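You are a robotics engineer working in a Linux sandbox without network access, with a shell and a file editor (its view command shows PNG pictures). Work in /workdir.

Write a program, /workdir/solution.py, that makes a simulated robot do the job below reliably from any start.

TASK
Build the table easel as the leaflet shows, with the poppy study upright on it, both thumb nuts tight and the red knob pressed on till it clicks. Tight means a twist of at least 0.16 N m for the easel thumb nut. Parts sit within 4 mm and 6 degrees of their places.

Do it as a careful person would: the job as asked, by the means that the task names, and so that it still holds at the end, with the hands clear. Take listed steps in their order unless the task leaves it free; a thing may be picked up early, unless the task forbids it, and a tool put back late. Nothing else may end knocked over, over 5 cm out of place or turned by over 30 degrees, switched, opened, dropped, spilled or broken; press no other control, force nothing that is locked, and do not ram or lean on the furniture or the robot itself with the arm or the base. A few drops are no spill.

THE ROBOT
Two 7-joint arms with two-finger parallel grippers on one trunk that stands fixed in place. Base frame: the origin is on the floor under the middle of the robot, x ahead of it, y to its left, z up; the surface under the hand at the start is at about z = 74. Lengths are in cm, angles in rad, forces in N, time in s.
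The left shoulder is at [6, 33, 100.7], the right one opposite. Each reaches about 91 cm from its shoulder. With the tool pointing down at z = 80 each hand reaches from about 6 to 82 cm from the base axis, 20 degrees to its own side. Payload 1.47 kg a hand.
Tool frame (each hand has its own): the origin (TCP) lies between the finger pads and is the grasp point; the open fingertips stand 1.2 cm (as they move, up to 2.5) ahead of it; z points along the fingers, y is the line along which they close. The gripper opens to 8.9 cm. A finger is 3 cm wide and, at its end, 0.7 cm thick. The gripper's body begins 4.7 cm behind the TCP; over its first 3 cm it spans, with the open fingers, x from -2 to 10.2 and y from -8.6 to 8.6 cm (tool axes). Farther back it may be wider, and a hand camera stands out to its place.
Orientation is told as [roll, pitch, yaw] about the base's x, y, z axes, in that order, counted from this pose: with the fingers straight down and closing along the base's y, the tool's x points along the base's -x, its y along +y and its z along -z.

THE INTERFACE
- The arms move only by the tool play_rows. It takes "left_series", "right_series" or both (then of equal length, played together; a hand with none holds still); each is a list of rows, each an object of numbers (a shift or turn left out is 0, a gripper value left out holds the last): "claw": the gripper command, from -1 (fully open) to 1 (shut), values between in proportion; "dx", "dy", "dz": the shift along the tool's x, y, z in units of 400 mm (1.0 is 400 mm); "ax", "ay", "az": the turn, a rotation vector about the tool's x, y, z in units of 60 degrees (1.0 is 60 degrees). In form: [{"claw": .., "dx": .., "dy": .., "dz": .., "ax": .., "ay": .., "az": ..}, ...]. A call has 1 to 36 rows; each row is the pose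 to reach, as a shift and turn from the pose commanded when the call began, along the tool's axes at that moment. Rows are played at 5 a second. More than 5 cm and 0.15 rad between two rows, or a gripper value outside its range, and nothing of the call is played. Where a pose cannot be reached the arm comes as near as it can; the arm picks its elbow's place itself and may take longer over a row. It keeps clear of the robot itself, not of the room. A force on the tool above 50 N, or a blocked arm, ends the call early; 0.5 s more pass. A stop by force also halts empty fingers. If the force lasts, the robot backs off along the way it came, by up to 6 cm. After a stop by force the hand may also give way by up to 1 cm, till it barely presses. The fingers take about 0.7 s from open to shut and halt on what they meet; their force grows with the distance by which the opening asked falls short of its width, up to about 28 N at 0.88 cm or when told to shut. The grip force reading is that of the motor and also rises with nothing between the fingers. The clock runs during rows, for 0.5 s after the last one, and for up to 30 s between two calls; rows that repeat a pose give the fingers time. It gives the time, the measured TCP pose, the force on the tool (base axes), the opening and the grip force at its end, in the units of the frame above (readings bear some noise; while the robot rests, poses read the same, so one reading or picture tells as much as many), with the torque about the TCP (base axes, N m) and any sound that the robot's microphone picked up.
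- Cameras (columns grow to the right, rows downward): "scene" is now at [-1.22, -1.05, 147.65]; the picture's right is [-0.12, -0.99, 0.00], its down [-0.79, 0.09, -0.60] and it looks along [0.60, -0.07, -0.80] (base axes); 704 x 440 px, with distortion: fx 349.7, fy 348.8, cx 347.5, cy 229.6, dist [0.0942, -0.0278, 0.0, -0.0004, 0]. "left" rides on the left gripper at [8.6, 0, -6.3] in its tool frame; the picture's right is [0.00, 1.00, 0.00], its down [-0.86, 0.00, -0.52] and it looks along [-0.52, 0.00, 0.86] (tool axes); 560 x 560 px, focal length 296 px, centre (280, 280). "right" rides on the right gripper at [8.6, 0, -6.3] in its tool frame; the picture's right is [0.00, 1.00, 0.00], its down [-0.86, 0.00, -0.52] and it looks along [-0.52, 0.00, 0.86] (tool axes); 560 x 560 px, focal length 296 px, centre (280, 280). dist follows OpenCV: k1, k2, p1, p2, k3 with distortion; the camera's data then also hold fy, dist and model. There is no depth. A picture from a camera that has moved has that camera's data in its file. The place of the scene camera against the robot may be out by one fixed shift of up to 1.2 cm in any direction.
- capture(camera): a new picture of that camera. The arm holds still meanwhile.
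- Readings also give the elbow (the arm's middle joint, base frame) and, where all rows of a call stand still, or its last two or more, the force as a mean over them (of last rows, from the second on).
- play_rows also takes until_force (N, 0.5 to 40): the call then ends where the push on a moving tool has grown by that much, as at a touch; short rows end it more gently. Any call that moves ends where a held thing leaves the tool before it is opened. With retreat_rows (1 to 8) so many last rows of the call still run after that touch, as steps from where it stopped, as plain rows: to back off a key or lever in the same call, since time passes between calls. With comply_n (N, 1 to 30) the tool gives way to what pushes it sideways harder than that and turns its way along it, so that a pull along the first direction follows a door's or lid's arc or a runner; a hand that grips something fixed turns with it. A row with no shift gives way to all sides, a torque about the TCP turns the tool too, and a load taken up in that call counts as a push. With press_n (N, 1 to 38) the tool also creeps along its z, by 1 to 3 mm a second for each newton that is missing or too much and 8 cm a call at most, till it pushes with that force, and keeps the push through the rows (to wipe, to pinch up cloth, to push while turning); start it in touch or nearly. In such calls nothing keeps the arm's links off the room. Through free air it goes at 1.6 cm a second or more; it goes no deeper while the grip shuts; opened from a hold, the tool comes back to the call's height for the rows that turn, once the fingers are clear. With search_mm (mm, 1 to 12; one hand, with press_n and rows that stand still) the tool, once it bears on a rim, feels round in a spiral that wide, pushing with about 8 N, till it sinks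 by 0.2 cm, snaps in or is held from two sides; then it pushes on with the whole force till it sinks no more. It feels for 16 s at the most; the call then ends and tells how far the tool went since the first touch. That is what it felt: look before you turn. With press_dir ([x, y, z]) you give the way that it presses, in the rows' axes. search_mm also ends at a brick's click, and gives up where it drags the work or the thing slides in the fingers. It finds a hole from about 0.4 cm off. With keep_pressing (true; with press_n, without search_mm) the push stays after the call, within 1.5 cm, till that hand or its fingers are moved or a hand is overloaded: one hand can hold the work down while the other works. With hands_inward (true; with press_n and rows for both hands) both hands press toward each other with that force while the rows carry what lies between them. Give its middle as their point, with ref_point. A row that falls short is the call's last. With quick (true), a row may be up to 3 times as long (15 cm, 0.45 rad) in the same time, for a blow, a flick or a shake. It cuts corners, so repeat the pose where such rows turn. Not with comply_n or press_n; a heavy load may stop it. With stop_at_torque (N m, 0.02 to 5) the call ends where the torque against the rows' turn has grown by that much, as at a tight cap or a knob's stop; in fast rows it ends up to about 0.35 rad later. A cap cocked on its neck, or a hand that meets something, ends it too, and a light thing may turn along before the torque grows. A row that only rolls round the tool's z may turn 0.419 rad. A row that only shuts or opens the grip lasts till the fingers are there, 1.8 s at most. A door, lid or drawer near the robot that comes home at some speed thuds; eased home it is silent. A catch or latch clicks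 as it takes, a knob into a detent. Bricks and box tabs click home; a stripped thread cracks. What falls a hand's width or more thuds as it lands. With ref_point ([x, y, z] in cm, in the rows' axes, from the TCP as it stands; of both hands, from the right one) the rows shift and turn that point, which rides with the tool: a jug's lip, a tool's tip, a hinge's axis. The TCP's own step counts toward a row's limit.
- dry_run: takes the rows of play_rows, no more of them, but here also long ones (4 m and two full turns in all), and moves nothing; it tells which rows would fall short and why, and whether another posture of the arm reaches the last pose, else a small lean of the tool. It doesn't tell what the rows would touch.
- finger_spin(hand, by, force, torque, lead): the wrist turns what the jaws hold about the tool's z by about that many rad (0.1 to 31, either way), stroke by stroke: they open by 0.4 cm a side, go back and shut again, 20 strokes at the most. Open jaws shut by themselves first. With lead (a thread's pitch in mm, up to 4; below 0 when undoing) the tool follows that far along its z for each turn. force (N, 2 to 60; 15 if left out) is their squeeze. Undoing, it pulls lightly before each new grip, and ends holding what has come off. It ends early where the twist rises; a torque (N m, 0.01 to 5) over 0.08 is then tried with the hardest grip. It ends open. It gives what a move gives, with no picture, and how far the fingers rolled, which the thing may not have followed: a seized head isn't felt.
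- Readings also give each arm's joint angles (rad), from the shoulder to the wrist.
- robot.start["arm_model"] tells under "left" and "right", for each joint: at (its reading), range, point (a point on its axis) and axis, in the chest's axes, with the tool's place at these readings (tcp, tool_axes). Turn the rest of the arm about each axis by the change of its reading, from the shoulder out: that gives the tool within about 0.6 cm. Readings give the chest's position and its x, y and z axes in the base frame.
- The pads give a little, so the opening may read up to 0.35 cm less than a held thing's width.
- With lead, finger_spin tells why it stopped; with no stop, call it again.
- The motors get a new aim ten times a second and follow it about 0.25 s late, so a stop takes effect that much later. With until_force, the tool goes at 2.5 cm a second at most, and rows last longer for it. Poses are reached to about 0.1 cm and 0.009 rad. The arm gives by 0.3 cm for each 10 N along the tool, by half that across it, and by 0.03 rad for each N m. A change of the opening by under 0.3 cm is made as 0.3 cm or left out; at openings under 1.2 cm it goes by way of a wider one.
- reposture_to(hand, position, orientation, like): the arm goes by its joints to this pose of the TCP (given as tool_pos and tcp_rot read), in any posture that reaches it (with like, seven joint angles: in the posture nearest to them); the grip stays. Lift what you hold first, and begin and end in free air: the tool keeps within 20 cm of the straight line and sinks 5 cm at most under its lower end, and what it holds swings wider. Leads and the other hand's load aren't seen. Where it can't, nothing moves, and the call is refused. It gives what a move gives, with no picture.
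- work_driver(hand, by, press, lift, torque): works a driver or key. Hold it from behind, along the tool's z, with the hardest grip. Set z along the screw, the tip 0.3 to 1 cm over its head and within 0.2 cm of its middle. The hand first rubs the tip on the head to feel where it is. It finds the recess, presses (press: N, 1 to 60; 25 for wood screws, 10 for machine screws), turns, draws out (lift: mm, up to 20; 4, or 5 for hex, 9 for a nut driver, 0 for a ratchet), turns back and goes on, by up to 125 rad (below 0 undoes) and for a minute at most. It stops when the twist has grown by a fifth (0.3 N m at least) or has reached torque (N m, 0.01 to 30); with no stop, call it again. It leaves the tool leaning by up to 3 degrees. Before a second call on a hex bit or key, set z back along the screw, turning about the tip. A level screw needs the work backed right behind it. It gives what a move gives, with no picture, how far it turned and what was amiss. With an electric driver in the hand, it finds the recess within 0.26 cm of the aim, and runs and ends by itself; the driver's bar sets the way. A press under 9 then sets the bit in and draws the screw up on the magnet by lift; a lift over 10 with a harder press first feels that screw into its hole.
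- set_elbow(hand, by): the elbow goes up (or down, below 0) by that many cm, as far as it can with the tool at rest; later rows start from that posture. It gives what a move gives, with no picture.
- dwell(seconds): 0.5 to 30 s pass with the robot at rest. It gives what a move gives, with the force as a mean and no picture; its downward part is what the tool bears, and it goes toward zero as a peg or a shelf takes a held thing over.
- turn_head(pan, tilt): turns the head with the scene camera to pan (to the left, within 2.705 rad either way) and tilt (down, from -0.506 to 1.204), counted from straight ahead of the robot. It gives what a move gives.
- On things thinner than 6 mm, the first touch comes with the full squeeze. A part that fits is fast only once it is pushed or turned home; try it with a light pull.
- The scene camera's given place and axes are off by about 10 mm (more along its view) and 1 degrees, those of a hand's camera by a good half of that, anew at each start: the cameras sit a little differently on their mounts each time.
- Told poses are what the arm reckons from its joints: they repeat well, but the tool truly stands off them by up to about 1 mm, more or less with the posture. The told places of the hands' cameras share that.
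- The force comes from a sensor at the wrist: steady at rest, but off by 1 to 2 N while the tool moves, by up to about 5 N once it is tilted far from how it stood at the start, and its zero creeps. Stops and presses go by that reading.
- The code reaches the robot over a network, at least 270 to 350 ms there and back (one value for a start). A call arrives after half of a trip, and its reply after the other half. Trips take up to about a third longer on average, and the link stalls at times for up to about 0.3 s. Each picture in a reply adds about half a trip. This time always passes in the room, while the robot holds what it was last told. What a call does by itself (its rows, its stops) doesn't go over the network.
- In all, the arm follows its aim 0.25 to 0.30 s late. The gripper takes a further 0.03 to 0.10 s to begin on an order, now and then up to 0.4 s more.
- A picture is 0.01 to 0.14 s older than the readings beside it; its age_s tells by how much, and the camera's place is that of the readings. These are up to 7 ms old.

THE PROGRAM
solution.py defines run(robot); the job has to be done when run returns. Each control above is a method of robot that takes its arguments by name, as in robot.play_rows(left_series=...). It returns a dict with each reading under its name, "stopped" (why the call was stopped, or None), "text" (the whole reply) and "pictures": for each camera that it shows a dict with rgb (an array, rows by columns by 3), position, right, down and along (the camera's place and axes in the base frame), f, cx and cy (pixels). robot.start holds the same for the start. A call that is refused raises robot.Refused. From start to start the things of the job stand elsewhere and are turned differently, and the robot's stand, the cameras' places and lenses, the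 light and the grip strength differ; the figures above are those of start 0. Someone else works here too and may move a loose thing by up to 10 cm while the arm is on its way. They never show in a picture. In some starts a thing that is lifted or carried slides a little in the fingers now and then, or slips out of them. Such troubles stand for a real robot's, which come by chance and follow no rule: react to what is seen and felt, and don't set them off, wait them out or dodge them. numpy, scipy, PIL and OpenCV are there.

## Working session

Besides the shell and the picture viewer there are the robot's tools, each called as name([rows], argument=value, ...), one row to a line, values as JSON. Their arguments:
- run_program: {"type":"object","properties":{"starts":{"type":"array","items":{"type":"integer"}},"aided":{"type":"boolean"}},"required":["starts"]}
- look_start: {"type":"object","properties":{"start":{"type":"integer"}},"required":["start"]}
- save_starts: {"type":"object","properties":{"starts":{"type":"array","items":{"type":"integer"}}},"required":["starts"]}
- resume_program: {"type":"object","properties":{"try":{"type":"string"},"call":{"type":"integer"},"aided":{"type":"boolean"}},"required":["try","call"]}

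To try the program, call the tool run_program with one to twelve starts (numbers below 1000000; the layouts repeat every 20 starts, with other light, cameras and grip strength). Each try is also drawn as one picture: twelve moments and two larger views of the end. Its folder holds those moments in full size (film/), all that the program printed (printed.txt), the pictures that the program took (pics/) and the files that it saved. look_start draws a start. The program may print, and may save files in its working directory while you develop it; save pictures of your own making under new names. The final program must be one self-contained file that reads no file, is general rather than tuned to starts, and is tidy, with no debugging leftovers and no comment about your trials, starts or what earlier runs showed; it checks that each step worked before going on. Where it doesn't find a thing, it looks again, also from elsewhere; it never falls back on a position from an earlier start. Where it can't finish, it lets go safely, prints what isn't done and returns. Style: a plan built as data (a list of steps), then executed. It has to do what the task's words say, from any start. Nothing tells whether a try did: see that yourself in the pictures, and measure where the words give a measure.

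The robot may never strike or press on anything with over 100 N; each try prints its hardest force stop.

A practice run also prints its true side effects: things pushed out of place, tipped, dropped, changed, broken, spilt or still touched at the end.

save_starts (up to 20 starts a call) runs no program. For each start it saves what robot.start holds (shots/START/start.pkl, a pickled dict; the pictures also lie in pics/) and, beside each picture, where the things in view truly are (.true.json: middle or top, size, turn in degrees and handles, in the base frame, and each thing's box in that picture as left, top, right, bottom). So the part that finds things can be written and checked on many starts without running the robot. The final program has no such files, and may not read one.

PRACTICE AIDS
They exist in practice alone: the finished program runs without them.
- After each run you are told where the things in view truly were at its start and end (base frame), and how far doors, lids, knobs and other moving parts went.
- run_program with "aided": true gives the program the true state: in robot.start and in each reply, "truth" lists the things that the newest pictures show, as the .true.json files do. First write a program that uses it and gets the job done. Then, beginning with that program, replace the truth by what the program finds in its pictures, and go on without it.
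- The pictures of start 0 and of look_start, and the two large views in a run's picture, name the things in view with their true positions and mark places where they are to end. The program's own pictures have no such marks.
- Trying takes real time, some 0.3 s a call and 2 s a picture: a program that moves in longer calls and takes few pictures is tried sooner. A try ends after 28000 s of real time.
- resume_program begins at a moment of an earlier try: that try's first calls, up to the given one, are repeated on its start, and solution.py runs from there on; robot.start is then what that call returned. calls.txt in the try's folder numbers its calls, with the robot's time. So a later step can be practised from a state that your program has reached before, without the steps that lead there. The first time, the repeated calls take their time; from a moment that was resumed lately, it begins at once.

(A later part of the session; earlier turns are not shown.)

```bash
cd /workdir; python3 - <<'EOF'
import re
def sub(f,a,b,n=1):
    s=open(f).read(); assert a in s,(f,a); open(f,'w').write(s.replace(a,b,n))
open('ed.py','w').write('''def sub(f,a,b,n=1):
    f='/workdir/src/'+f if '/' not in f else f
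    s=open(f).read(); assert s.count(a)>=1,(f,a); assert n!=1 or s.count(a)==1,('ambiguous',f,a); open(f,'w').write(s.replace(a,b))
def between(f,a,b,new):
    """replaces from the start of a up to (not including) b"""
    f='/workdir/src/'+f if '/' not in f else f
    s=open(f).read(); i=s.index(a); j=s.index(b,i+1) if b else len(s); open(f,'w').write(s[:i]+new+s[j:])
''')
from ed import *
sub('g_scene.py','''        wide = Guess(cm=0.9, rad=(0.012, 0.012, 0.04)).cov
''','''        wide, self.base.guess = Guess(cm=0.9, rad=(0.012, 0.012, 0.04)).cov, None
''')
between('g_scene.py','    def room(self):','    def loose(self):','''    def room(self):
        """The table, the wall behind it, the clutter on its far left and the side wall."""
        edge = self.near_edge
        return Boxes.of(((edge - 1, -78, 60), (120, 130, TABLE)),
                        ((edge + 70, -99, 60), (130, 130, 200)),
                        ((edge + 35, 50, 60), (120, 130, 102)), ((-50, -140, 60), (130, -90, 200)))

''')
between('h_motion.py','        self.feet = Boxes','        self.random','''        self.trunk = Boxes.of(((-12, -50, 60), (15, 50, 76)), ((-10, -9, 60), (6, 9, 160)), *(
            arm.linkage.shoulder + [(-8, -8, -27), (8, 8, 8)] for arm in self.arms))
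''')
s=open('src/h_motion.py').read().replace('self.feet','self.trunk'); open('src/h_motion.py','w').write(s)
between('h_motion.py','    def passable(','    def spread(','''    def passable(self, arm, a, b, obstacles):
        """Whether the joints can go straight from one posture to another. The gap to the
        obstacles may be small near the ends and must be wide between them."""
        tools, gaps = self.gaps(arm, np.linspace(a, b, int(abs(b - a).max() / 0.05) + 3), obstacles)
        gone = np.r_[0, np.cumsum(np.linalg.norm(np.diff(tools[:, :3, 3], axis=0), axis=1))]
        needed = np.minimum(gaps[0] + 0.15 * gone, gaps[-1] + 0.15 * (gone[-1] - gone))
        if arm.load and arm.load.kind.keep_level and (tools @ arm.load.local)[:, 2, 2].min() < 0.9:
            return False
        return (gaps > np.minimum(needed - np.clip(needed / 2, 0.05, 0.4), 3.2)).all()

    def raised(self, arm, q):
        """The posture, and the same with the hand higher up or drawn in."""
        T = arm.linkage.forward(q[None])[0][0]
        inward = unit((arm.linkage.shoulder - T[:3, 3]) * (1, 1, 0))
        ways = [7 * Z, 15 * Z + 4 * inward, 24 * Z + 12 * inward, 4 * Z - 12 * T[:3, 2],
                8 * Z + 12 * inward, -5 * T[:3, 2]]
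        goals = np.array([pose(way) @ T for way in ways])
        others, reached = arm.linkage.follow(np.tile(q, (len(goals), 1)), goals, 10)
        return np.vstack([q, others[reached]])

    def route(self, arm, q, obstacles):
        """The quickest clear list of postures that leads to q, or None."""
        linkage, random, n = arm.linkage, self.random, 90
        starts, ends = self.raised(arm, arm.joints), self.raised(arm, q)
        share = np.clip(random.uniform(-0.2, 1.2, (n, 1)) + random.normal(0, 0.3, (n, 7)), 0, 1)
        mixed = (1 - share) * random.choice(starts, n) + share * random.choice(ends, n)
        mixed[:, 1] -= random.uniform(0, 0.7, n)
        mixed[:, 0] += random.normal(0, 0.2, n)
        nodes = np.vstack([starts[1:], ends[1:], np.clip(mixed, linkage.low, linkage.high)])
        nodes = np.vstack([arm.joints, q, nodes[self.gaps(arm, nodes, obstacles)[1] > 2.5]])
        costs = 1.2 + seconds(nodes[:, None], nodes) + 0.05 * abs(nodes[:, None] - nodes).sum(2)
        passable = functools.cache(lambda a, b: self.passable(arm, nodes[a], nodes[b], obstacles))
        for _ in range(400):
            lengths, onward = dijkstra(costs, indices=1, return_predecessors=True)
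            if lengths[0] == np.inf:
                break
            route = [0]
            while route[-1] != 1:
                route.append(onward[route[-1]])
            closed = next((leg for leg in zip(route, route[1:]) if not passable(*leg)), None)
            if closed is None:
                return nodes[route[1:]]
            costs[closed] = costs[closed[::-1]] = np.inf
        return None

    def go(self, arm, goal, q):
        """Swings the arm to a pose and posture; tells whether there was a clear way."""
        route = self.route(arm, q, self.obstacles(arm) + self.other(arm).boxes())
        for stop in [] if route is None else route:
            arm.swing(stop, goal if np.array_equal(stop, q) else None)
        return route is not None

    def travel(self, arm, goal, q, needed=None, opening=WIDE_OPEN):
        """Takes the tool to the goal in posture q. The other arm makes way unless it holds a part;
        needed is further room that it must not take up. An empty hand travels wide open, or with
        the given opening where it would not fit otherwise."""
        other = self.other(arm)
        self.withdraw(arm)
        if not arm.load and hand_boxes(WIDE_OPEN).at(goal).touch(self.obstacles(arm), 1.2):
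            arm.set_fingers(min(opening, arm.opening))
        else:
            self.spread(arm)
        needed = arm.linkage.links(q[None]) + arm.hand().at(goal) + (needed or Boxes())
        if (needed.touch(other.boxes(), 2.5) and not other.load) or not self.go(arm, goal, q):
            if not other.load:
                self.retire(other)
            if not self.go(arm, goal, q):
                raise Trouble(f"there is no clear way for the {arm.side} arm")
        self.spread(arm)

''')
between('h_motion.py','    def retire(','    def withdraw(','''    def retire(self, arm):
        """Takes an arm out of the way, to its own side."""
        self.withdraw(arm)
        spot = pose((32, np.sign(arm.linkage.shoulder[1]) * 44, 108), DOWN)
        if np.linalg.norm(spot[:3, 3] - arm.tool[:3, 3]) > 3:
            tools = np.array([spot @ turn(Z, k * PI / 6) for k in range(12)])
            q, costs = self.postures(arm, tools, self.obstacles(arm) + self.other(arm).boxes())
            best = np.argmin(costs + 0.3 * seconds(q, arm.joints))
            if costs[best] == np.inf or not self.go(arm, tools[best], q[best]):
                raise Trouble(f"the {arm.side} arm cannot make way")

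''')
between('e_arm.py','    def swing(','    def hand(','''    def swing(self, q, goal=None):
        """Goes straight by the joints to a posture, in two parts if the tool would stray far."""
        tools = self.linkage.forward(np.linspace(self.joints, q, 21))[0]
        p, goal = tools[:, :3, 3], tools[-1] if goal is None else goal
        stray = np.linalg.norm(p - np.linspace(p[0], p[-1], len(p)), axis=1).max()
        if stray > 17 or p[:, 2].min() < min(p[0, 2], p[-1, 2]) - 3.5:
            self.swing((self.joints + q) / 2)
            return self.swing(q, goal)
        angles = Rotation.from_matrix(goal[:3, :3] @ DOWN).as_euler("xyz")
        self.command("reposture_to", hand=self.side, position=goal[:3, 3].tolist(),
                     orientation=angles.tolist(), like=q.tolist())
        self.aim = goal
        LOG("      joints off", self.joints - q)
        if self.reply["stopped"] or gap(goal, self.tool)[0] > 1.0:
            self.aim = self.tool
            raise Trouble(f"the {self.side} arm was stopped on its way")

''')
sub('a_math.py','from scipy.spatial','from scipy.sparse.csgraph import dijkstra\nfrom scipy.spatial')
sub('i_handle.py','''        self.travel(arm, stance.hover, stance.q, stance.sweep())
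        if not self.sight''','''        self.travel(arm, stance.hover, stance.q, stance.sweep(), grip.width + 2 * grip.play)
        if not self.sight''')
EOF
sed -i 's/b.feet/b.trunk/; s/\[.room.\]\*6/["room"]*4/' p1.py; time python3 p1.py 0 1 2 3 4 5 6 7 8 9 14 16 | cut -c1-220
```

```text
    start left [ 32.  44. 108.] z [-0. -0. -1.] q [-0.4  -0.67 -0.    2.3  -0.    1.51 -1.45] near room 4.0 part 0 feet 4.0 raised 6 load None
    end left [54.2 -5.7 99.4] z [ 0.98 -0.18  0.  ] q [ 1.13  0.68 -0.15  2.06  0.89 -1.24 -1.12] near mast 2.92 part 4 feet 4.0 raised 5 load None
    other [66.7 -3.1 99.8] [ 0.45  0.91  0.02  0.6  -0.02  1.63  0.61] washer
    start left [ 32.  44. 108.] z [-0. -0. -1.] q [-0.4  -0.67 -0.    2.3  -0.    1.51 -1.45] near room 4.0 part 0 feet 4.0 raised 6 load None
    end left [54.2 -5.7 99.4] z [ 0.98 -0.18  0.  ] q [ 1.13  0.68 -0.15  2.06  0.89 -1.24 -1.12] near mast 2.92 part 4 feet 4.0 raised 5 load None
    other [66.7 -3.1 99.8] [ 0.45  0.91  0.02  0.6  -0.02  1.63  0.61] washer
    start right [ 32. -44. 108.] z [-0.  0. -1.] q [-0.4  -0.67 -0.    2.3  -0.    1.51 -0.92] near room 4.0 part 0 feet 4.0 raised 6 load None
    end right [44.3  3.4 95.9] z [ 0.87 -0.45 -0.21] q [ 1.27  0.38 -0.06  2.   -1.32  1.48  2.22] near room 4.0 part 0 feet 4.0 raised 6 load None
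    other [51.9 -0.9 99.8] [ 0.64  0.33  0.    1.53 -0.    1.28  0.49] washer
    start right [ 32. -44. 108.] z [-0.  0. -1.] q [-0.4  -0.67 -0.    2.3  -0.    1.51 -0.92] near room 4.0 part 0 feet 4.0 raised 6 load None
    end right [44.3  3.4 95.9] z [ 0.87 -0.45 -0.21] q [ 1.27  0.38 -0.06  2.   -1.32  1.48  2.22] near room 4.0 part 0 feet 4.0 raised 6 load None
    other [51.9 -0.9 99.8] [ 0.64  0.33  0.    1.53 -0.    1.28  0.49] washer
    start right [ 32. -44. 108.] z [-0.  0. -1.] q [-0.4  -0.67 -0.    2.3  -0.    1.51 -0.92] near room 4.0 part 0 feet 4.0 raised 6 load None
    end right [43.9  3.4 98.2] z [ 0.9  -0.4  -0.15] q [ 1.28  0.33 -0.05  2.05 -1.4   1.51  2.  ] near room 4.0 part 0 feet 4.0 raised 6 load None
    other [51.9 -0.9 99.8] [ 0.64  0.33  0.    1.53 -0.    1.28  0.49] washer
    start right [ 32. -44. 108.] z [-0.  0. -1.] q [-0.4  -0.67 -0.    2.3  -0.    1.51 -0.92] near room 4.0 part 0 feet 4.0 raised 6 load None
    end right [43.9  3.4 98.2] z [ 0.9  -0.4  -0.15] q [ 1.28  0.33 -0.05  2.05 -1.4   1.51  2.  ] near room 4.0 part 0 feet 4.0 raised 6 load None
    other [51.9 -0.9 99.8] [ 0.64  0.33  0.    1.53 -0.    1.28  0.49] washer
    start right [ 32. -44. 108.] z [-0.  0. -1.] q [-0.4  -0.67 -0.    2.3  -0.    1.51 -0.92] near room 4.0 part 0 feet 4.0 raised 6 load None
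    end right [42.1  6.  95.6] z [ 0.92 -0.4   0.05] q [ 1.39  0.53 -0.08  1.97 -1.45  1.67  2.05] near room 4.0 part 0 feet 4.0 raised 6 load None
    other [51.9 -0.9 99.8] [ 0.64  0.33  0.    1.53 -0.    1.28  0.49] washer
    start right [ 32. -44. 108.] z [-0.  0. -1.] q [-0.4  -0.67 -0.    2.3  -0.    1.51 -0.92] near room 4.0 part 0 feet 4.0 raised 6 load None
    end right [42.1  6.  95.6] z [ 0.92 -0.4   0.05] q [ 1.39  0.53 -0.08  1.97 -1.45  1.67  2.05] near room 4.0 part 0 feet 4.0 raised 6 load None
    other [51.9 -0.9 99.8] [ 0.64  0.33  0.    1.53 -0.    1.28  0.49] washer
    start right [ 32. -44. 108.] z [-0.  0. -1.] q [-0.4  -0.67 -0.    2.3  -0.    1.51 -0.92] near room 4.0 part 0 feet 4.0 raised 6 load None
    end right [43.7 -0.3 91. ] z [ 0.99 -0.08 -0.15] q [ 1.46  0.74 -0.22  2.2   1.44 -1.24 -0.55] near room 4.0 part 0 feet 4.0 raised 5 load None
    other [51.9 -0.9 99.8] [ 0.64  0.33  0.    1.53 -0.    1.28  0.49] washer
    start right [ 32. -44. 108.] z [-0.  0. -1.] q [-0.4  -0.67 -0.    2.3  -0.    1.51 -0.92] near room 4.0 part 0 feet 4.0 raised 6 load None
    end right [43.7 -0.3 91. ] z [ 0.99 -0.08 -0.15] q [ 1.46  0.74 -0.22  2.2   1.44 -1.24 -0.55] near room 4.0 part 0 feet 4.0 raised 5 load None
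    other [51.9 -0.9 99.8] [ 0.64  0.33  0.    1.53 -0.    1.28  0.49] washer
    start right [ 32. -44. 108.] z [-0.  0. -1.] q [-0.4  -0.67 -0.    2.3  -0.    1.51 -0.92] near room 4.0 part 0 feet 4.0 raised 6 load None
    end right [44.3  3.9 97.1] z [ 0.83 -0.56  0.01] q [ 1.34  0.57 -0.09  1.83 -1.33  1.73  1.47] near room 4.0 part 0 feet 4.0 raised 6 load None
    other [51.9 -0.9 99.8] [ 0.64  0.33  0.    1.53 -0.    1.28  0.49] washer
    start right [ 32. -44. 108.] z [-0.  0. -1.] q [-0.4  -0.67 -0.    2.3  -0.    1.51 -0.92] near room 4.0 part 0 feet 4.0 raised 6 load None
    end right [44.3  3.9 97.1] z [ 0.83 -0.56  0.01] q [ 1.34  0.57 -0.09  1.83 -1.33  1.73  1.47] near room 4.0 part 0 feet 4.0 raised 6 load None
    other [51.9 -0.9 99.8] [ 0.64  0.33  0.    1.53 -0.    1.28  0.49] washer
    start right [ 32. -44. 108.] z [-0.  0. -1.] q [-0.4  -0.67 -0.    2.3  -0.    1.51 -0.92] near room 4.0 part 0 feet 4.0 raised 6 load None
    end right [43.1  7.8 93. ] z [ 0.48 -0.87 -0.06] q [ 1.33  1.13 -0.18  0.96 -0.98  2.1   2.57] near other 2.97 part 1 feet 4.0 raised 4 load None
    other [51.9 -0.9 99.8] [ 0.64  0.33  0.    1.53 -0.    1.28  0.49] washer
    start right [ 32. -44. 108.] z [-0.  0. -1.] q [-0.4  -0.67 -0.    2.3  -0.    1.51 -0.92] near room 4.0 part 0 feet 4.0 raised 6 load None
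    end right [43.1  7.8 93. ] z [ 0.48 -0.87 -0.06] q [ 1.33  1.13 -0.18  0.96 -0.98  2.1   2.57] near other 2.97 part 1 feet 4.0 raised 4 load None
    other [51.9 -0.9 99.8] [ 0.64  0.33  0.    1.53 -0.    1.28  0.49] washer
0 left washer: the free hand finds no place to watch from | site [59.   -4.   -0.15] t 499 cpu 18 short 0 ['ledge', 'DRAG', 'brace', 'brace']
1 right washer: no hand can get at the washer | site [49. -7.  0.] t 498 cpu 10 short 0 ['ledge', 'brace', 'DRAG', 'DRAG', 'brace', 'washer']
    start left [51.5  1.3 89.4] z [-0.   -0.97 -0.26] q [ 0.11  0.88  0.02  1.73 -1.61 -1.27  0.55] near upright 3.97 part 4 feet 4.0 raised 6 load None
    end left [ 34.7 -12.   84.8] z [ 0. -0. -1.] q [ 1.    0.35  0.    1.95 -0.    0.84 -0.42] near ledge 2.01 part 8 feet 4.0 raised 6 load None
    other [ 53.2 -11.7  86.2] [ 0.    0.46  0.07  1.96  1.04  1.23 -2.19] None
    start left [ 32.  44. 108.] z [-0. -0. -1.] q [-0.4  -0.67  0.    2.3   0.    1.51 -0.4 ] near room 4.0 part 0 feet 4.0 raised 6 load None
    end left [47.  -5.1 96.9] z [ 0.89 -0.2  -0.41] q [ 1.07  0.36  0.11  2.22  1.26 -0.92 -0.24] near rail 2.29 part 6 feet 4.0 raised 5 load None
    other [59.  -5.  99.8] [ 0.47  0.44  0.02  1.37 -0.01  1.33  0.49] washer
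2 ok | site [51.5 -7.   0. ] t 800 cpu 14 short 0 ['ledge', 'DRAG', 'brace']
    start left [ 44.5 -13.1  85. ] z [ 0.35  0.43 -0.84] q [ 1.1   0.73 -0.05  1.38 -0.52  1.31 -0.21] near other 0.35 part 3 feet 4.0 raised 6 load None
    end left [35.  -6.  86.1] z [ 0. -0. -1.] q [ 0.93  0.19  0.    2.13 -0.    0.82 -0.72] near upright 2.12 part 12 feet 4.0 raised 5 load None
    other [ 52.6 -11.7  95. ] [ 0.28  0.54  0.04  1.35  0.23  1.7  -0.31] None
    start left [ 32.  44. 108.] z [-0. -0. -1.] q [-0.4  -0.67 -0.    2.3   0.    1.51 -1.45] near room 4.0 part 0 feet 4.0 raised 6 load None
    end left [ 47.2 -12.2 100.3] z [ 0.76  0.65 -0.02] q [ 1.35  0.87 -0.16  1.24 -1.25  1.83  1.62] near other 3.4 part 6 feet 4.0 raised 6 load None
    other [ 54.  -8. 105.] [ 0.48  0.22 -0.    1.53  0.    1.39 -0.7 ] knob
    start left [ 32.  44. 108.] z [-0. -0. -1.] q [-0.4  -0.67 -0.    2.3   0.    1.51 -1.45] near room 4.0 part 0 feet 4.0 raised 6 load None
    end left [ 47.2 -12.2 100.3] z [ 0.76  0.65 -0.02] q [ 1.35  0.87 -0.16  1.24 -1.25  1.83  1.62] near other 3.4 part 6 feet 4.0 raised 6 load None
    other [ 54.  -8. 105.] [ 0.48  0.22 -0.    1.53  0.    1.39 -0.7 ] knob
    start left [ 32.  44. 108.] z [-0. -0. -1.] q [-0.4  -0.67 -0.    2.3   0.    1.51 -1.45] near room 4.0 part 0 feet 4.0 raised 6 load None
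    end left [ 46.4 -13.9 100.2] z [ 0.9   0.39 -0.17] q [ 1.34  0.59 -0.11  1.59 -1.33  1.51  1.89] near other 3.02 part 2 feet 4.0 raised 6 load None
    other [ 54.  -8. 105.] [ 0.48  0.22 -0.    1.53  0.    1.39 -0.7 ] knob
    start left [ 32.  44. 108.] z [-0. -0. -1.] q [-0.4  -0.67 -0.    2.3   0.    1.51 -1.45] near room 4.0 part 0 feet 4.0 raised 6 load None
    end left [ 46.4 -13.9 100.2] z [ 0.9   0.39 -0.17] q [ 1.34  0.59 -0.11  1.59 -1.33  1.51  1.89] near other 3.02 part 2 feet 4.0 raised 6 load None
    other [ 54.  -8. 105.] [ 0.48  0.22 -0.    1.53  0.    1.39 -0.7 ] knob
    start left [ 32.  44. 108.] z [-0. -0. -1.] q [-0.4  -0.67 -0.    2.3   0.    1.51 -1.45] near room 4.0 part 0 feet 4.0 raised 6 load None
    end left [ 45.3 -11.7  96.9] z [ 0.93  0.37 -0.  ] q [ 1.37  0.63 -0.12  1.74 -1.46  1.58  1.81] near nut 3.15 part 6 feet 4.0 raised 6 load None
    other [ 54.  -8. 105.] [ 0.48  0.22 -0.    1.53  0.    1.39 -0.7 ] knob
    start left [ 32.  44. 108.] z [-0. -0. -1.] q [-0.4  -0.67 -0.    2.3   0.    1.51 -1.45] near room 4.0 part 0 feet 4.0 raised 6 load None
    end left [ 45.3 -11.7  96.9] z [ 0.93  0.37 -0.  ] q [ 1.37  0.63 -0.12  1.74 -1.46  1.58  1.81] near nut 3.15 part 6 feet 4.0 raised 6 load None
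    other [ 54.  -8. 105.] [ 0.48  0.22 -0.    1.53  0.    1.39 -0.7 ] knob
3 ok | site [ 54. -10.   0.] t 794 cpu 16 short 0 ['DRAG', 'brace', 'washer']
4 left brace: no hand can get at the brace | site [56.5 -4.   0. ] t 204 cpu 4 short 0 ['ledge', 'rail', 'DRAG', 'brace', 'brace']
    start left [ 45.6   4.8 104.7] z [ 0.24 -0.4  -0.89] q [ 0.32 -0.28  0.21  2.25  0.41  0.78  2.64] near room 4.0 part 0 feet 4.0 raised 6 load None
    end left [ 30.7 -26.5  85.9] z [ 0.  0. -1.] q [ 1.16  0.7   0.02  1.36 -0.02  1.08  1.26] near other 2.89 part 3 feet 4.0 raised 6 load None
    other [ 55.2  -5.  104.2] [ 0.53  0.31 -0.01  1.43  0.    1.4   0.52] None
    start right [ 32. -44. 108.] z [-0.  0. -1.] q [-0.4  -0.67  0.    2.3  -0.    1.51  1.17] near room 4.0 part 0 feet 4.0 raised 6 load None
    end right [47.9 -0.5 96.6] z [ 0.92 -0.38 -0.03] q [ 1.19  0.35 -0.06  2.15 -1.57  1.5   2.03] near mast 2.87 part 5 feet 4.0 raised 5 load None
    other [59.  -5.  99.8] [ 0.61  0.7   0.03  0.96 -0.02  1.48  0.63] washer
    start right [ 32. -44. 108.] z [-0.  0. -1.] q [-0.4  -0.67  0.    2.3  -0.    1.51  1.17] near room 4.0 part 0 feet 4.0 raised 6 load None
    end right [47.9 -0.5 96.6] z [ 0.92 -0.38 -0.03] q [ 1.19  0.35 -0.06  2.15 -1.57  1.5   2.03] near mast 2.87 part 5 feet 4.0 raised 5 load None
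    other [59.  -5.  99.8] [ 0.61  0.7   0.03  0.96 -0.02  1.48  0.63] washer
    start right [ 32. -44. 108.] z [-0.  0. -1.] q [-0.4  -0.67  0.    2.3  -0.    1.51  1.17] near room 4.0 part 0 feet 4.0 raised 6 load None
    end right [52.8  5.1 93.5] z [ 0.45 -0.89 -0.02] q [ 1.17  1.31 -0.25  0.67 -1.06  2.05  2.58] near room 4.0 part 0 feet 4.0 raised 4 load None
    other [59.  -5.  99.8] [ 0.61  0.7   0.03  0.96 -0.02  1.48  0.63] washer
    start right [ 32. -44. 108.] z [-0.  0. -1.] q [-0.4  -0.67  0.    2.3  -0.    1.51  1.17] near room 4.0 part 0 feet 4.0 raised 6 load None
    end right [52.8  5.1 93.5] z [ 0.45 -0.89 -0.02] q [ 1.17  1.31 -0.25  0.67 -1.06  2.05  2.58] near room 4.0 part 0 feet 4.0 raised 4 load None
    other [59.  -5.  99.8] [ 0.61  0.7   0.03  0.96 -0.02  1.48  0.63] washer
    start right [ 32. -44. 108.] z [-0.  0. -1.] q [-0.4  -0.67  0.    2.3  -0.    1.51  1.17] near room 4.0 part 0 feet 4.0 raised 6 load None
    end right [47.  -4.6 99.8] z [ 0.96 -0.11 -0.28] q [ 1.11  0.35  0.04  2.28  1.43 -1.18 -1.09] near rail 3.54 part 6 feet 4.0 raised 5 load None
    other [59.  -5.  99.8] [ 0.61  0.7   0.03  0.96 -0.02  1.48  0.63] washer
    start right [ 32. -44. 108.] z [-0.  0. -1.] q [-0.4  -0.67  0.    2.3  -0.    1.51  1.17] near room 4.0 part 0 feet 4.0 raised 6 load None
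    end right [47.  -4.6 99.8] z [ 0.96 -0.11 -0.28] q [ 1.11  0.35  0.04  2.28  1.43 -1.18 -1.09] near rail 3.54 part 6 feet 4.0 raised 5 load None
    other [59.  -5.  99.8] [ 0.61  0.7   0.03  0.96 -0.02  1.48  0.63] washer
    start right [ 32. -44. 108.] z [-0.  0. -1.] q [-0.4  -0.67  0.    2.3  -0.    1.51  1.17] near room 4.0 part 0 feet 4.0 raised 6 load None
    end right [ 47.8  -4.4 100. ] z [ 0.98 -0.16 -0.14] q [ 1.29  0.48 -0.18  2.23  1.4  -1.25 -0.11] near mast 3.16 part 5 feet 4.0 raised 5 load None
    other [59.  -5.  99.8] [ 0.61  0.7   0.03  0.96 -0.02  1.48  0.63] washer
    start right [ 32. -44. 108.] z [-0.  0. -1.] q [-0.4  -0.67  0.    2.3  -0.    1.51  1.17] near room 4.0 part 0 feet 4.0 raised 6 load None
    end right [ 47.8  -4.4 100. ] z [ 0.98 -0.16 -0.14] q [ 1.29  0.48 -0.18  2.23  1.4  -1.25 -0.11] near mast 3.16 part 5 feet 4.0 raised 5 load None
    other [59.  -5.  99.8] [ 0.61  0.7   0.03  0.96 -0.02  1.48  0.63] washer
    start right [ 32. -44. 108.] z [-0.  0. -1.] q [-0.4  -0.67  0.    2.3  -0.    1.51  1.69] near room 4.0 part 0 feet 4.0 raised 6 load None
    end right [36.4 -2.4 98.2] z [ 0.83 -0.55 -0.08] q [ 1.34  0.28  0.04  2.17 -1.22  1.77  2.47] near other 2.94 part 6 feet 3.6 raised 5 load None
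    other [44.  -5.  99.8] [ 0.77  0.21  0.02  1.69 -0.    1.24  0.79] washer
    start right [ 32. -44. 108.] z [-0.  0. -1.] q [-0.4  -0.67  0.    2.3  -0.    1.51  1.69] near room 4.0 part 0 feet 4.0 raised 6 load None
    end right [36.4 -2.4 98.2] z [ 0.83 -0.55 -0.08] q [ 1.34  0.28  0.04  2.17 -1.22  1.77  2.47] near other 2.94 part 6 feet 3.6 raised 5 load None
    other [44.  -5.  99.8] [ 0.77  0.21  0.02  1.69 -0.    1.24  0.79] washer
    start right [ 32. -44. 108.] z [-0.  0. -1.] q [-0.4  -0.67  0.    2.3  -0.    1.51  1.69] near room 4.0 part 0 feet 4.0 raised 6 load None
    end right [33.6 -0.7 94.3] z [ 0.74 -0.66 -0.07] q [ 1.49  0.49 -0.07  1.98 -1.04  1.84  2.58] near other 2.93 part 2 feet 3.0 raised 6 load None
    other [44.  -5.  99.8] [ 0.77  0.21  0.02  1.69 -0.    1.24  0.79] washer
    start right [ 32. -44. 108.] z [-0.  0. -1.] q [-0.4  -0.67  0.    2.3  -0.    1.51  1.69] near room 4.0 part 0 feet 4.0 raised 6 load None
    end right [33.6 -0.7 94.3] z [ 0.74 -0.66 -0.07] q [ 1.49  0.49 -0.07  1.98 -1.04  1.84  2.58] near other 2.93 part 2 feet 3.0 raised 6 load None
    other [44.  -5.  99.8] [ 0.77  0.21  0.02  1.69 -0.    1.24  0.79] washer
    start right [ 32. -44. 108.] z [-0.  0. -1.] q [-0.4  -0.67  0.    2.3  -0.    1.51  1.69] near room 4.0 part 0 feet 4.0 raised 6 load None
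    end right [34.   0.2 92.8] z [ 0.82 -0.57 -0.08] q [ 1.47  0.46 -0.03  2.06 -1.12  1.76  2.3 ] near other 3.9 part 2 feet 3.6 raised 6 load None
    other [44.  -5.  99.8] [ 0.77  0.21  0.02  1.69 -0.    1.24  0.79] washer
    start right [ 32. -44. 108.] z [-0.  0. -1.] q [-0.4  -0.67  0.    2.3  -0.    1.51  1.69] near room 4.0 part 0 feet 4.0 raised 6 load None
    end right [34.   0.2 92.8] z [ 0.82 -0.57 -0.08] q [ 1.47  0.46 -0.03  2.06 -1.12  1.76  2.3 ] near other 3.9 part 2 feet 3.6 raised 6 load None
    other [44.  -5.  99.8] [ 0.77  0.21  0.02  1.69 -0.    1.24  0.79] washer
    start right [ 32. -44. 108.] z [-0.  0. -1.] q [-0.4  -0.67  0.    2.3  -0.    1.51  1.69] near room 4.0 part 0 feet 4.0 raised 6 load None
    end right [37.8 -0.3 97.5] z [ 0.89 -0.43 -0.18] q [ 1.33  0.2   0.02  2.22 -1.28  1.59  1.99] near room 4.0 part 0 feet 3.4 raised 5 load None
    other [44.  -5.  99.8] [ 0.77  0.21  0.02  1.69 -0.    1.24  0.79] washer
< truncated lines 123-211 >
...   1.88 -0.    1.2   0.6 ] washer
    start left [ 32.  44. 108.] z [-0.  0. -1.] q [-0.4  -0.67  0.    2.3   0.    1.51  1.69] near room 4.0 part 0 feet 4.0 raised 6 load None
    end left [37.4 -5.8 96.4] z [ 0.91  0.29 -0.3 ] q [ 1.38  0.23 -0.03  2.14 -1.29  1.41 -2.46] near other 3.67 part 13 feet 2.5 raised 5 load None
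    other [46.5 -5.  99.8] [ 0.6   0.06  0.    1.88 -0.    1.2   0.6 ] washer
    start left [ 32.  44. 108.] z [-0.  0. -1.] q [-0.4  -0.67  0.    2.3   0.    1.51  1.69] near room 4.0 part 0 feet 4.0 raised 6 load None
    end left [37.4 -5.8 96.4] z [ 0.91  0.29 -0.3 ] q [ 1.38  0.23 -0.03  2.14 -1.29  1.41 -2.46] near other 3.67 part 13 feet 2.5 raised 5 load None
    other [46.5 -5.  99.8] [ 0.6   0.06  0.    1.88 -0.    1.2   0.6 ] washer
    start left [ 32.  44. 108.] z [-0.  0. -1.] q [-0.4  -0.67  0.    2.3   0.    1.51  1.69] near room 4.0 part 0 feet 4.0 raised 6 load None
    end left [38.1 -4.6 91.6] z [ 0.98 -0.18 -0.03] q [ 1.73  0.8  -0.37  2.32  1.29 -1.27 -0.04] near room 4.0 part 0 feet 2.8 raised 2 load None
    other [46.5 -5.  99.8] [ 0.6   0.06  0.    1.88 -0.    1.2   0.6 ] washer
    start left [ 32.  44. 108.] z [-0.  0. -1.] q [-0.4  -0.67  0.    2.3   0.    1.51  1.69] near room 4.0 part 0 feet 4.0 raised 6 load None
    end left [38.1 -4.6 91.6] z [ 0.98 -0.18 -0.03] q [ 1.73  0.8  -0.37  2.32  1.29 -1.27 -0.04] near room 4.0 part 0 feet 2.8 raised 2 load None
    other [46.5 -5.  99.8] [ 0.6   0.06  0.    1.88 -0.    1.2   0.6 ] washer
    start left [ 32.  44. 108.] z [-0.  0. -1.] q [-0.4  -0.67  0.    2.3   0.    1.51  1.69] near room 4.0 part 0 feet 4.0 raised 6 load None
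    end left [38.9 -7.1 97.3] z [ 0.96 -0.29 -0.05] q [ 1.58  0.58 -0.26  2.36  1.1  -1.3  -0.4 ] near other 3.34 part 4 feet 3.8 raised 1 load None
    other [46.5 -5.  99.8] [ 0.6   0.06  0.    1.88 -0.    1.2   0.6 ] washer
    start left [ 32.  44. 108.] z [-0.  0. -1.] q [-0.4  -0.67  0.    2.3   0.    1.51  1.69] near room 4.0 part 0 feet 4.0 raised 6 load None
    end left [38.9 -7.1 97.3] z [ 0.96 -0.29 -0.05] q [ 1.58  0.58 -0.26  2.36  1.1  -1.3  -0.4 ] near other 3.34 part 4 feet 3.8 raised 1 load None
    other [46.5 -5.  99.8] [ 0.6   0.06  0.    1.88 -0.    1.2   0.6 ] washer
7 ok | site [54. -7.  0.] t 875 cpu 20 short 0 ['ledge', 'brace', 'DRAG', 'brace', 'clamp']
      row falls short left [63.   6.3 84. ] [[ 0.29  1.95 -0.15  0.35  0.58  2.56  0.94]]
      row falls short left [63.   6.3 87.2] [[ 0.33  1.24 -0.08  0.36  0.37  1.9   0.69]]
    start right [ 61.8 -15.2  86.5] z [ 0.02  0.73 -0.69] q [-0.03  0.5   0.11  1.82  0.95  1.01  2.28] near upright 3.71 part 5 feet 4.0 raised 6 load None
    end right [38.3  3.2 81.8] z [ 0.91 -0.4  -0.15] q [ 1.42  0.68 -0.08  2.04 -1.3   1.47  2.37] near ledge 2.29 part 6 feet 3.5 raised 4 load None
    other [47.7  1.7 85. ] [ 0.52  0.25 -0.    2.15  0.71  0.69  1.4 ] brace
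    start right [ 61.8 -15.2  86.5] z [ 0.02  0.73 -0.69] q [-0.03  0.5   0.11  1.82  0.95  1.01  2.28] near upright 3.71 part 5 feet 4.0 raised 6 load None
    end right [38.3  3.2 81.8] z [ 0.91 -0.4  -0.15] q [ 1.42  0.68 -0.08  2.04 -1.3   1.47  2.37] near ledge 2.29 part 6 feet 3.5 raised 4 load None
    other [47.7  1.7 85. ] [ 0.52  0.25 -0.    2.15  0.71  0.69  1.4 ] brace
    start left [ 50.6  -4.5 104.2] z [ 0.  0. -1.] q [ 0.71  0.38 -0.01  1.34  0.01  1.43  0.55] near other 2.24 part 20 feet 4.0 raised 5 load None
    end left [ 42.6 -25.   85.9] z [ 0.  0. -1.] q [ 1.02  0.89 -0.03  1.03  0.03  1.22  1.12] near other 3.6 part 3 feet 4.0 raised 5 load None
    other [ 57.7 -15.3 106.4] [0.08 0.26 0.03 1.51 0.53 1.47 0.45] None
8 ok | site [54.   -7.   -0.15] t 751 cpu 13 short 2 ['DRAG', 'ledge']
    start right [63.3 -8.  84.4] z [-0.35  0.85 -0.4 ] q [-0.03  1.01  0.16  1.19  0.93  1.52 -1.47] near study 1.44 part 3 feet 4.0 raised 6 load None
    end right [39.   2.2 79.3] z [ 0.9  -0.29 -0.32] q [ 1.45  1.07 -0.09  1.75  1.84 -1.24 -0.36] near base 2.31 part 4 feet 4.0 raised 6 load None
    other [46.5  3.6 85. ] [ 0.57  0.17 -0.05  2.27  0.77  0.6   1.47] brace
    start right [63.3 -8.  84.4] z [-0.35  0.85 -0.4 ] q [-0.03  1.01  0.16  1.19  0.93  1.52 -1.47] near study 1.44 part 3 feet 4.0 raised 6 load None
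    end right [39.   2.2 79.3] z [ 0.9  -0.29 -0.32] q [ 1.45  1.07 -0.09  1.75  1.84 -1.24 -0.36] near base 2.31 part 4 feet 4.0 raised 6 load None
    other [46.5  3.6 85. ] [ 0.57  0.17 -0.05  2.27  0.77  0.6   1.47] brace
    start left [ 32.  44. 108.] z [-0. -0. -1.] q [-0.4  -0.67  0.    2.3   0.    1.51 -1.45] near room 4.0 part 0 feet 4.0 raised 6 load None
    end left [40.1 -5.9 95.7] z [ 0.99 -0.02 -0.1 ] q [ 1.61  0.69 -0.27  2.11  1.48 -1.25 -0.4 ] near other 3.29 part 4 feet 4.0 raised 5 load None
    other [46.5 -2.  99.8] [0.65 0.12 0.   1.81 0.   1.21 0.65] washer
    start left [ 32.  44. 108.] z [-0. -0. -1.] q [-0.4  -0.67  0.    2.3   0.    1.51 -1.45] near room 4.0 part 0 feet 4.0 raised 6 load None
    end left [40.1 -5.9 95.7] z [ 0.99 -0.02 -0.1 ] q [ 1.61  0.69 -0.27  2.11  1.48 -1.25 -0.4 ] near other 3.29 part 4 feet 4.0 raised 5 load None
    other [46.5 -2.  99.8] [0.65 0.12 0.   1.81 0.   1.21 0.65] washer
    start left [ 32.  44. 108.] z [-0. -0. -1.] q [-0.4  -0.67  0.    2.3   0.    1.51 -1.45] near room 4.0 part 0 feet 4.0 raised 6 load None
    end left [40.4 -2.1 95.6] z [ 0.96  0.23 -0.18] q [ 1.58  0.71 -0.27  1.95  1.78 -1.27 -0.68] near other 3.22 part 7 feet 4.0 raised 5 load None
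    other [46.5 -2.  99.8] [0.65 0.12 0.   1.81 0.   1.21 0.65] washer
    start left [ 32.  44. 108.] z [-0. -0. -1.] q [-0.4  -0.67  0.    2.3   0.    1.51 -1.45] near room 4.0 part 0 feet 4.0 raised 6 load None
    end left [40.4 -2.1 95.6] z [ 0.96  0.23 -0.18] q [ 1.58  0.71 -0.27  1.95  1.78 -1.27 -0.68] near other 3.22 part 7 feet 4.0 raised 5 load None
    other [46.5 -2.  99.8] [0.65 0.12 0.   1.81 0.   1.21 0.65] washer
    start left [ 32.  44. 108.] z [-0. -0. -1.] q [-0.4  -0.67  0.    2.3   0.    1.51 -1.45] near room 4.0 part 0 feet 4.0 raised 6 load None
    end left [41.2 -5.2 92.2] z [ 0.9   0.44 -0.07] q [ 1.39  0.55 -0.08  1.96 -1.34  1.6   1.77] near other 3.63 part 4 feet 4.0 raised 6 load None
    other [46.5 -2.  99.8] [0.65 0.12 0.   1.81 0.   1.21 0.65] washer
    start left [ 32.  44. 108.] z [-0. -0. -1.] q [-0.4  -0.67  0.    2.3   0.    1.51 -1.45] near room 4.0 part 0 feet 4.0 raised 6 load None
    end left [41.2 -5.2 92.2] z [ 0.9   0.44 -0.07] q [ 1.39  0.55 -0.08  1.96 -1.34  1.6   1.77] near other 3.63 part 4 feet 4.0 raised 6 load None
    other [46.5 -2.  99.8] [0.65 0.12 0.   1.81 0.   1.21 0.65] washer
    start left [ 32.  44. 108.] z [-0. -0. -1.] q [-0.4  -0.67  0.    2.3   0.    1.51 -1.45] near room 4.0 part 0 feet 4.0 raised 6 load None
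    end left [40.7 -7.8 94.4] z [ 0.95  0.3  -0.02] q [ 1.43  0.49 -0.09  2.02 -1.47  1.57  2.61] near room 4.0 part 0 feet 4.0 raised 6 load None
    other [46.5 -2.  99.8] [0.65 0.12 0.   1.81 0.   1.21 0.65] washer
    start left [ 32.  44. 108.] z [-0. -0. -1.] q [-0.4  -0.67  0.    2.3   0.    1.51 -1.45] near room 4.0 part 0 feet 4.0 raised 6 load None
    end left [40.7 -7.8 94.4] z [ 0.95  0.3  -0.02] q [ 1.43  0.49 -0.09  2.02 -1.47  1.57  2.61] near room 4.0 part 0 feet 4.0 raised 6 load None
    other [46.5 -2.  99.8] [0.65 0.12 0.   1.81 0.   1.21 0.65] washer
    start left [59.2 12.1 97.1] z [ 0.18 -0.94 -0.28] q [-0.05  0.3   0.06  2.04  1.48  1.23  2.54] near room 4.0 part 0 feet 4.0 raised 5 load None
    end left [40.8 -5.8 93.9] z [ 0.85  0.39 -0.34] q [ 1.32  0.36 -0.05  2.   -1.22  1.4   1.67] near other 3.06 part 4 feet 4.0 raised 6 load None
    other [ 46.5  -2.  100.2] [0.65 0.11 0.   1.8  0.   1.22 0.65] nut
    start left [59.2 12.1 97.1] z [ 0.18 -0.94 -0.28] q [-0.05  0.3   0.06  2.04  1.48  1.23  2.54] near room 4.0 part 0 feet 4.0 raised 5 load None
    end left [40.8 -5.8 93.9] z [ 0.85  0.39 -0.34] q [ 1.32  0.36 -0.05  2.   -1.22  1.4   1.67] near other 3.06 part 4 feet 4.0 raised 6 load None
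    other [ 46.5  -2.  100.2] [0.65 0.11 0.   1.8  0.   1.22 0.65] nut
    start left [59.2 12.1 97.1] z [ 0.18 -0.94 -0.28] q [-0.05  0.3   0.06  2.04  1.48  1.23  2.54] near room 4.0 part 0 feet 4.0 raised 5 load None
    end left [37.7 -1.3 94.1] z [ 0.88  0.21 -0.42] q [ 1.26  0.05 -0.01  2.36 -1.32  1.2   1.55] near room 4.0 part 0 feet 3.7 raised 5 load None
    other [ 46.5  -2.  100.2] [0.65 0.11 0.   1.8  0.   1.22 0.65] nut
    start left [59.2 12.1 97.1] z [ 0.18 -0.94 -0.28] q [-0.05  0.3   0.06  2.04  1.48  1.23  2.54] near room 4.0 part 0 feet 4.0 raised 5 load None
    end left [37.7 -1.3 94.1] z [ 0.88  0.21 -0.42] q [ 1.26  0.05 -0.01  2.36 -1.32  1.2   1.55] near room 4.0 part 0 feet 3.7 raised 5 load None
    other [ 46.5  -2.  100.2] [0.65 0.11 0.   1.8  0.   1.22 0.65] nut
    start left [59.2 12.1 97.1] z [ 0.18 -0.94 -0.28] q [-0.05  0.3   0.06  2.04  1.48  1.23  2.54] near room 4.0 part 0 feet 4.0 raised 5 load None
    end left [40.9 -2.5 95.2] z [ 0.98  0.18 -0.05] q [ 1.66  0.82 -0.38  1.98  1.7  -1.27 -1.31] near rail 2.67 part 5 feet 4.0 raised 4 load None
    other [ 46.5  -2.  100.2] [0.65 0.11 0.   1.8  0.   1.22 0.65] nut
    start left [59.2 12.1 97.1] z [ 0.18 -0.94 -0.28] q [-0.05  0.3   0.06  2.04  1.48  1.23  2.54] near room 4.0 part 0 feet 4.0 raised 5 load None
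    end left [40.9 -2.5 95.2] z [ 0.98  0.18 -0.05] q [ 1.66  0.82 -0.38  1.98  1.7  -1.27 -1.31] near rail 2.67 part 5 feet 4.0 raised 4 load None
    other [ 46.5  -2.  100.2] [0.65 0.11 0.   1.8  0.   1.22 0.65] nut
    start left [35.6 -3.7 94. ] z [0.91 0.4  0.09] q [ 1.53  0.52 -0.08  2.07 -1.33  1.77  2.61] near room 4.0 part 0 feet 2.9 raised 5 load None
    end left [ 44.1 -12.1  86. ] z [ 0.66  0.72 -0.18] q [ 1.35  1.12 -0.15  1.06 -0.99  1.82  2.23] near other 3.96 part 1 feet 4.0 raised 5 load None
    other [ 50.5  -5.5 100.6] [ 0.58  0.19  0.    1.68 -0.07  1.31  0.6 ] study
    start left [35.6 -3.7 94. ] z [0.91 0.4  0.09] q [ 1.53  0.52 -0.08  2.07 -1.33  1.77  2.61] near room 4.0 part 0 feet 2.9 raised 5 load None
    end left [ 44.1 -12.1  86. ] z [ 0.66  0.72 -0.18] q [ 1.35  1.12 -0.15  1.06 -0.99  1.82  2.23] near other 3.96 part 1 feet 4.0 raised 5 load None
    other [ 50.5  -5.5 100.6] [ 0.58  0.19  0.    1.68 -0.07  1.31  0.6 ] study
    start left [35.6 -3.7 94. ] z [0.91 0.4  0.09] q [ 1.53  0.52 -0.08  2.07 -1.33  1.77  2.61] near room 4.0 part 0 feet 2.9 raised 5 load None
    end left [ 44.6 -12.1  86.8] z [ 0.72  0.68 -0.13] q [ 1.36  1.07 -0.15  1.17 -1.07  1.78  2.22] near ledge 3.31 part 4 feet 4.0 raised 5 load None
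    other [ 50.5  -5.5 100.6] [ 0.58  0.19  0.    1.68 -0.07  1.31  0.6 ] study
    start left [35.6 -3.7 94. ] z [0.91 0.4  0.09] q [ 1.53  0.52 -0.08  2.07 -1.33  1.77  2.61] near room 4.0 part 0 feet 2.9 raised 5 load None
    end left [ 44.6 -12.1  86.8] z [ 0.72  0.68 -0.13] q [ 1.36  1.07 -0.15  1.17 -1.07  1.78  2.22] near ledge 3.31 part 4 feet 4.0 raised 5 load None
    other [ 50.5  -5.5 100.6] [ 0.58  0.19  0.    1.68 -0.07  1.31  0.6 ] study
    start left [35.6 -3.7 94. ] z [0.91 0.4  0.09] q [ 1.53  0.52 -0.08  2.07 -1.33  1.77  2.61] near room 4.0 part 0 feet 2.9 raised 5 load None
    end left [ 43.1 -10.3  88.1] z [ 0.84  0.42 -0.35] q [ 1.13  0.63  0.15  1.75 -1.28  1.47  1.58] near rail 2.8 part 4 feet 3.3 raised 6 load None
    other [ 50.5  -5.5 100.6] [ 0.58  0.19  0.    1.68 -0.07  1.31  0.6 ] study
    start left [35.6 -3.7 94. ] z [0.91 0.4  0.09] q [ 1.53  0.52 -0.08  2.07 -1.33  1.77  2.61] near room 4.0 part 0 feet 2.9 raised 5 load None
    end left [ 43.1 -10.3  88.1] z [ 0.84  0.42 -0.35] q [ 1.13  0.63  0.15  1.75 -1.28  1.47  1.58] near rail 2.8 part 4 feet 3.3 raised 6 load None
    other [ 50.5  -5.5 100.6] [ 0.58  0.19  0.    1.68 -0.07  1.31  0.6 ] study
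    start left [35.6 -3.7 94. ] z [0.91 0.4  0.09] q [ 1.53  0.52 -0.08  2.07 -1.33  1.77  2.61] near room 4.0 part 0 feet 2.9 raised 5 load None
    end left [55.5  3.6 85.5] z [ 0.22 -0.93 -0.3 ] q [ 0.1   0.9  -0.02  1.85 -1.38 -1.18 -0.19] near ledge 2.59 part 5 feet 4.0 raised 6 load None
    other [ 50.5  -5.5 100.6] [ 0.58  0.19  0.    1.68 -0.07  1.31  0.6 ] study
    start left [35.6 -3.7 94. ] z [0.91 0.4  0.09] q [ 1.53  0.52 -0.08  2.07 -1.33  1.77  2.61] near room 4.0 part 0 feet 2.9 raised 5 load None
    end left [55.5  3.6 85.5] z [ 0.22 -0.93 -0.3 ] q [ 0.1   0.9  -0.02  1.85 -1.38 -1.18 -0.19] near ledge 2.59 part 5 feet 4.0 raised 6 load None
    other [ 50.5  -5.5 100.6] [ 0.58  0.19  0.    1.68 -0.07  1.31  0.6 ] study
    start left [35.6 -3.7 94. ] z [0.91 0.4  0.09] q [ 1.53  0.52 -0.08  2.07 -1.33  1.77  2.61] near room 4.0 part 0 feet 2.9 raised 5 load None
    end left [45.3 -9.5 91.7] z [ 0.65  0.75 -0.12] q [ 1.32  0.99 -0.14  1.18 -1.06  1.87  2.49] near rail 3.22 part 4 feet 4.0 raised 5 load None
    other [ 50.5  -5.5 100.6] [ 0.58  0.19  0.    1.68 -0.07  1.31  0.6 ] study
    start left [35.6 -3.7 94. ] z [0.91 0.4  0.09] q [ 1.53  0.52 -0.08  2.07 -1.33  1.77  2.61] near room 4.0 part 0 feet 2.9 raised 5 load None
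    end left [45.3 -9.5 91.7] z [ 0.65  0.75 -0.12] q [ 1.32  0.99 -0.14  1.18 -1.06  1.87  2.49] near rail 3.22 part 4 feet 4.0 raised 5 load None
    other [ 50.5  -5.5 100.6] [ 0.58  0.19  0.    1.68 -0.07  1.31  0.6 ] study
    start left [35.6 -3.7 94. ] z [0.91 0.4  0.09] q [ 1.53  0.52 -0.08  2.07 -1.33  1.77  2.61] near room 4.0 part 0 feet 2.9 raised 5 load None
    end left [ 50.9 -15.8  88.3] z [ 0.62  0.65 -0.44] q [ 1.23  1.25 -0.22  0.65 -0.82  1.72  1.  ] near room 4.0 part 0 feet 4.0 raised 4 load None
    other [ 50.5  -5.5 100.6] [ 0.58  0.19  0.    1.68 -0.07  1.31  0.6 ] study
    start left [35.6 -3.7 94. ] z [0.91 0.4  0.09] q [ 1.53  0.52 -0.08  2.07 -1.33  1.77  2.61] near room 4.0 part 0 feet 2.9 raised 5 load None
    end left [ 50.9 -15.8  88.3] z [ 0.62  0.65 -0.44] q [ 1.23  1.25 -0.22  0.65 -0.82  1.72  1.  ] near room 4.0 part 0 feet 4.0 raised 4 load None
    other [ 50.5  -5.5 100.6] [ 0.58  0.19  0.    1.68 -0.07  1.31  0.6 ] study
9 poppy study: the free hand finds no place to watch from | site [54. -4.  0.] t 704 cpu 23 short 0 ['ledge', 'rail', 'DRAG', 'brace', 'brace']
    start right [45.9  8.3 81.6] z [ 0.82  0.3  -0.48] q [ 0.97  0.74  0.18  2.21  0.87 -1.02 -0.28] near upright 2.47 part 5 feet 4.0 raised 3 load None
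    end right [ 32. -44. 108.] z [-0.  0. -1.] q [-0.4  -0.67  0.    2.3   0.    1.51 -1.45] near room 4.0 part 0 feet 4.0 raised 6 load None
    other [54.1  8.5 83.2] [0.28 0.41 0.05 1.95 0.6  0.86 1.18] None
14 right pin: the right arm cannot make way | site [59.  -1.  -0.3] t 259 cpu 6 short 0 ['ledge', 'rail', 'DRAG', 'brace', 'brace']
16 right pin: there is no free place for the study | site [54.   -4.    0.15] t 286 cpu 5 short 0 ['ledge', 'brace', 'beaker', 'DRAG', 'DRAG', 'brace', 'study']
real	2m47.531s
user	2m45.628s
sys	0m0.691s
```

```bash
cd /workdir; python3 - <<'EOF'
from ed import *
sub('h_motion.py','''        costs += 0.3 + 0.05 * seconds(q, arm.joints)
''','''        costs += 0.3 + 0.05 * seconds(q, arm.joints) + 3 * self.crossed(arm, q, taken)
''')
sub('h_motion.py','''    def viewpoint(self''','''    def crossed(self, arm, q, taken):
        """For each posture, whether the taken room lies between it and the arm's own side."""
        outward = -np.sign(arm.linkage.shoulder[1] * arm.linkage.axes[0, 2])
        swung = (q[:, None] - np.outer([0.15, 0.3, 0.5], [outward, 0.3, 0, 0, 0, 0, 0])).reshape(-1, 7)
        return self.gaps(arm, swung, taken)[1].reshape(len(q), -1).min(1) < 2.5

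    def viewpoint(self''')
sub('h_motion.py','tools = tools[1:][clear[1:]][:160]','tools = tools[1:][clear[1:]][:250]')
sub('h_motion.py','n, random = 500, self.random','n, random = 800, self.random')
EOF
python3 - <<'EOF'
import sys; sys.path.insert(0,'/workdir')
from fake import *
r=Fake(load(0))
for s in('left','right'): print(s,r.L[s].axes[0],r.L[s].shoulder)
EOF
time python3 fake.py 0 2 3 9 | cut -c1-200
```

```text
left [ 0.  0. -1.] [  5.997  33.002 100.7  ]
right [0. 0. 1.] [  6.023 -32.998 100.7  ]
0 ok | site [59.   -4.   -0.15] t 873 cpu 15 short 0 ['ledge', 'DRAG', 'brace', 'brace', 'nut', 'clamp']
2 ok | site [51.5 -7.   0. ] t 797 cpu 13 short 0 ['ledge', 'DRAG', 'brace']
3 ok | site [ 54. -10.   0.] t 797 cpu 13 short 0 ['DRAG', 'brace', 'washer']
9 ok | site [54. -4.  0.] t 868 cpu 14 short 0 ['ledge', 'rail', 'DRAG', 'brace', 'brace', 'clamp']
real	0m56.952s
user	0m55.765s
sys	0m1.210s
```

```bash
cd /workdir; python3 mk.py; cat > sh.py <<'EOF'
"""sh.py rundir n [n...] : overlays of measurement numbers (show.pkl) -> v/s.png ; options -s scale -f (full frame)"""
from dev import *
a=sys.argv[1:]; scale=3; full='-f' in a; a=[x for x in a if x!='-f']; raw='-r' in a; a=[x for x in a if x!='-r']; box=None
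if '-s' in a: i=a.index('-s'); scale=float(a[i+1]); del a[i:i+2]
if '-b' in a: i=a.index('-b'); box=int(a[i+1]); del a[i:i+2]
ims=[];labs=[]
for x in a:
    if not x.lstrip('c').isdigit():
        d=x if x.startswith('runs') else 'runs/'+x; L={e[0]:e for e in log(d)}; S={}
        if os.path.exists(d+'/show.pkl'):
            f=open(d+'/show.pkl','rb')
            while 1:
                try: n,o=pickle.load(f); S[n]=o
                except Exception: break
        continue
    for call,ss in (S[int(x)] if x.isdigit() else [(int(x[1:]),[])]):
        im=cv2.imread(L[call][3]['file']); im=cv2.resize(im,None,fx=scale,fy=scale,interpolation=cv2.INTER_CUBIC); im=(255*(im/255.)**.8).astype(np.uint8).copy()
        for px,miss,trust in ss if not raw else []:
            for p,m,t in zip(px,miss,trust): cv2.circle(im,tuple(np.round(((p+.5)*scale-.5)*16).astype(int)),14,(0,255,0) if abs(m)<1.2 and t>.3 else (0,0,255),-1,cv2.LINE_AA,4)
        if ss and not full:
            p=ss[0][0]; lo=p.min(0)-35; hi=p.max(0)+35
            if box: c=(lo+hi)/2; lo=c-box/2; hi=c+box/2
            lo=(np.maximum(lo,0)*scale).astype(int); hi=(hi*scale).astype(int); im=im[lo[1]:hi[1],lo[0]:hi[0]]
        ims.append(im); labs.append(f'{d[5:]} #{x} c{call}')
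tile(ims,'v/s.png',1700,labs)
EOF
```

```text
(no output)
```

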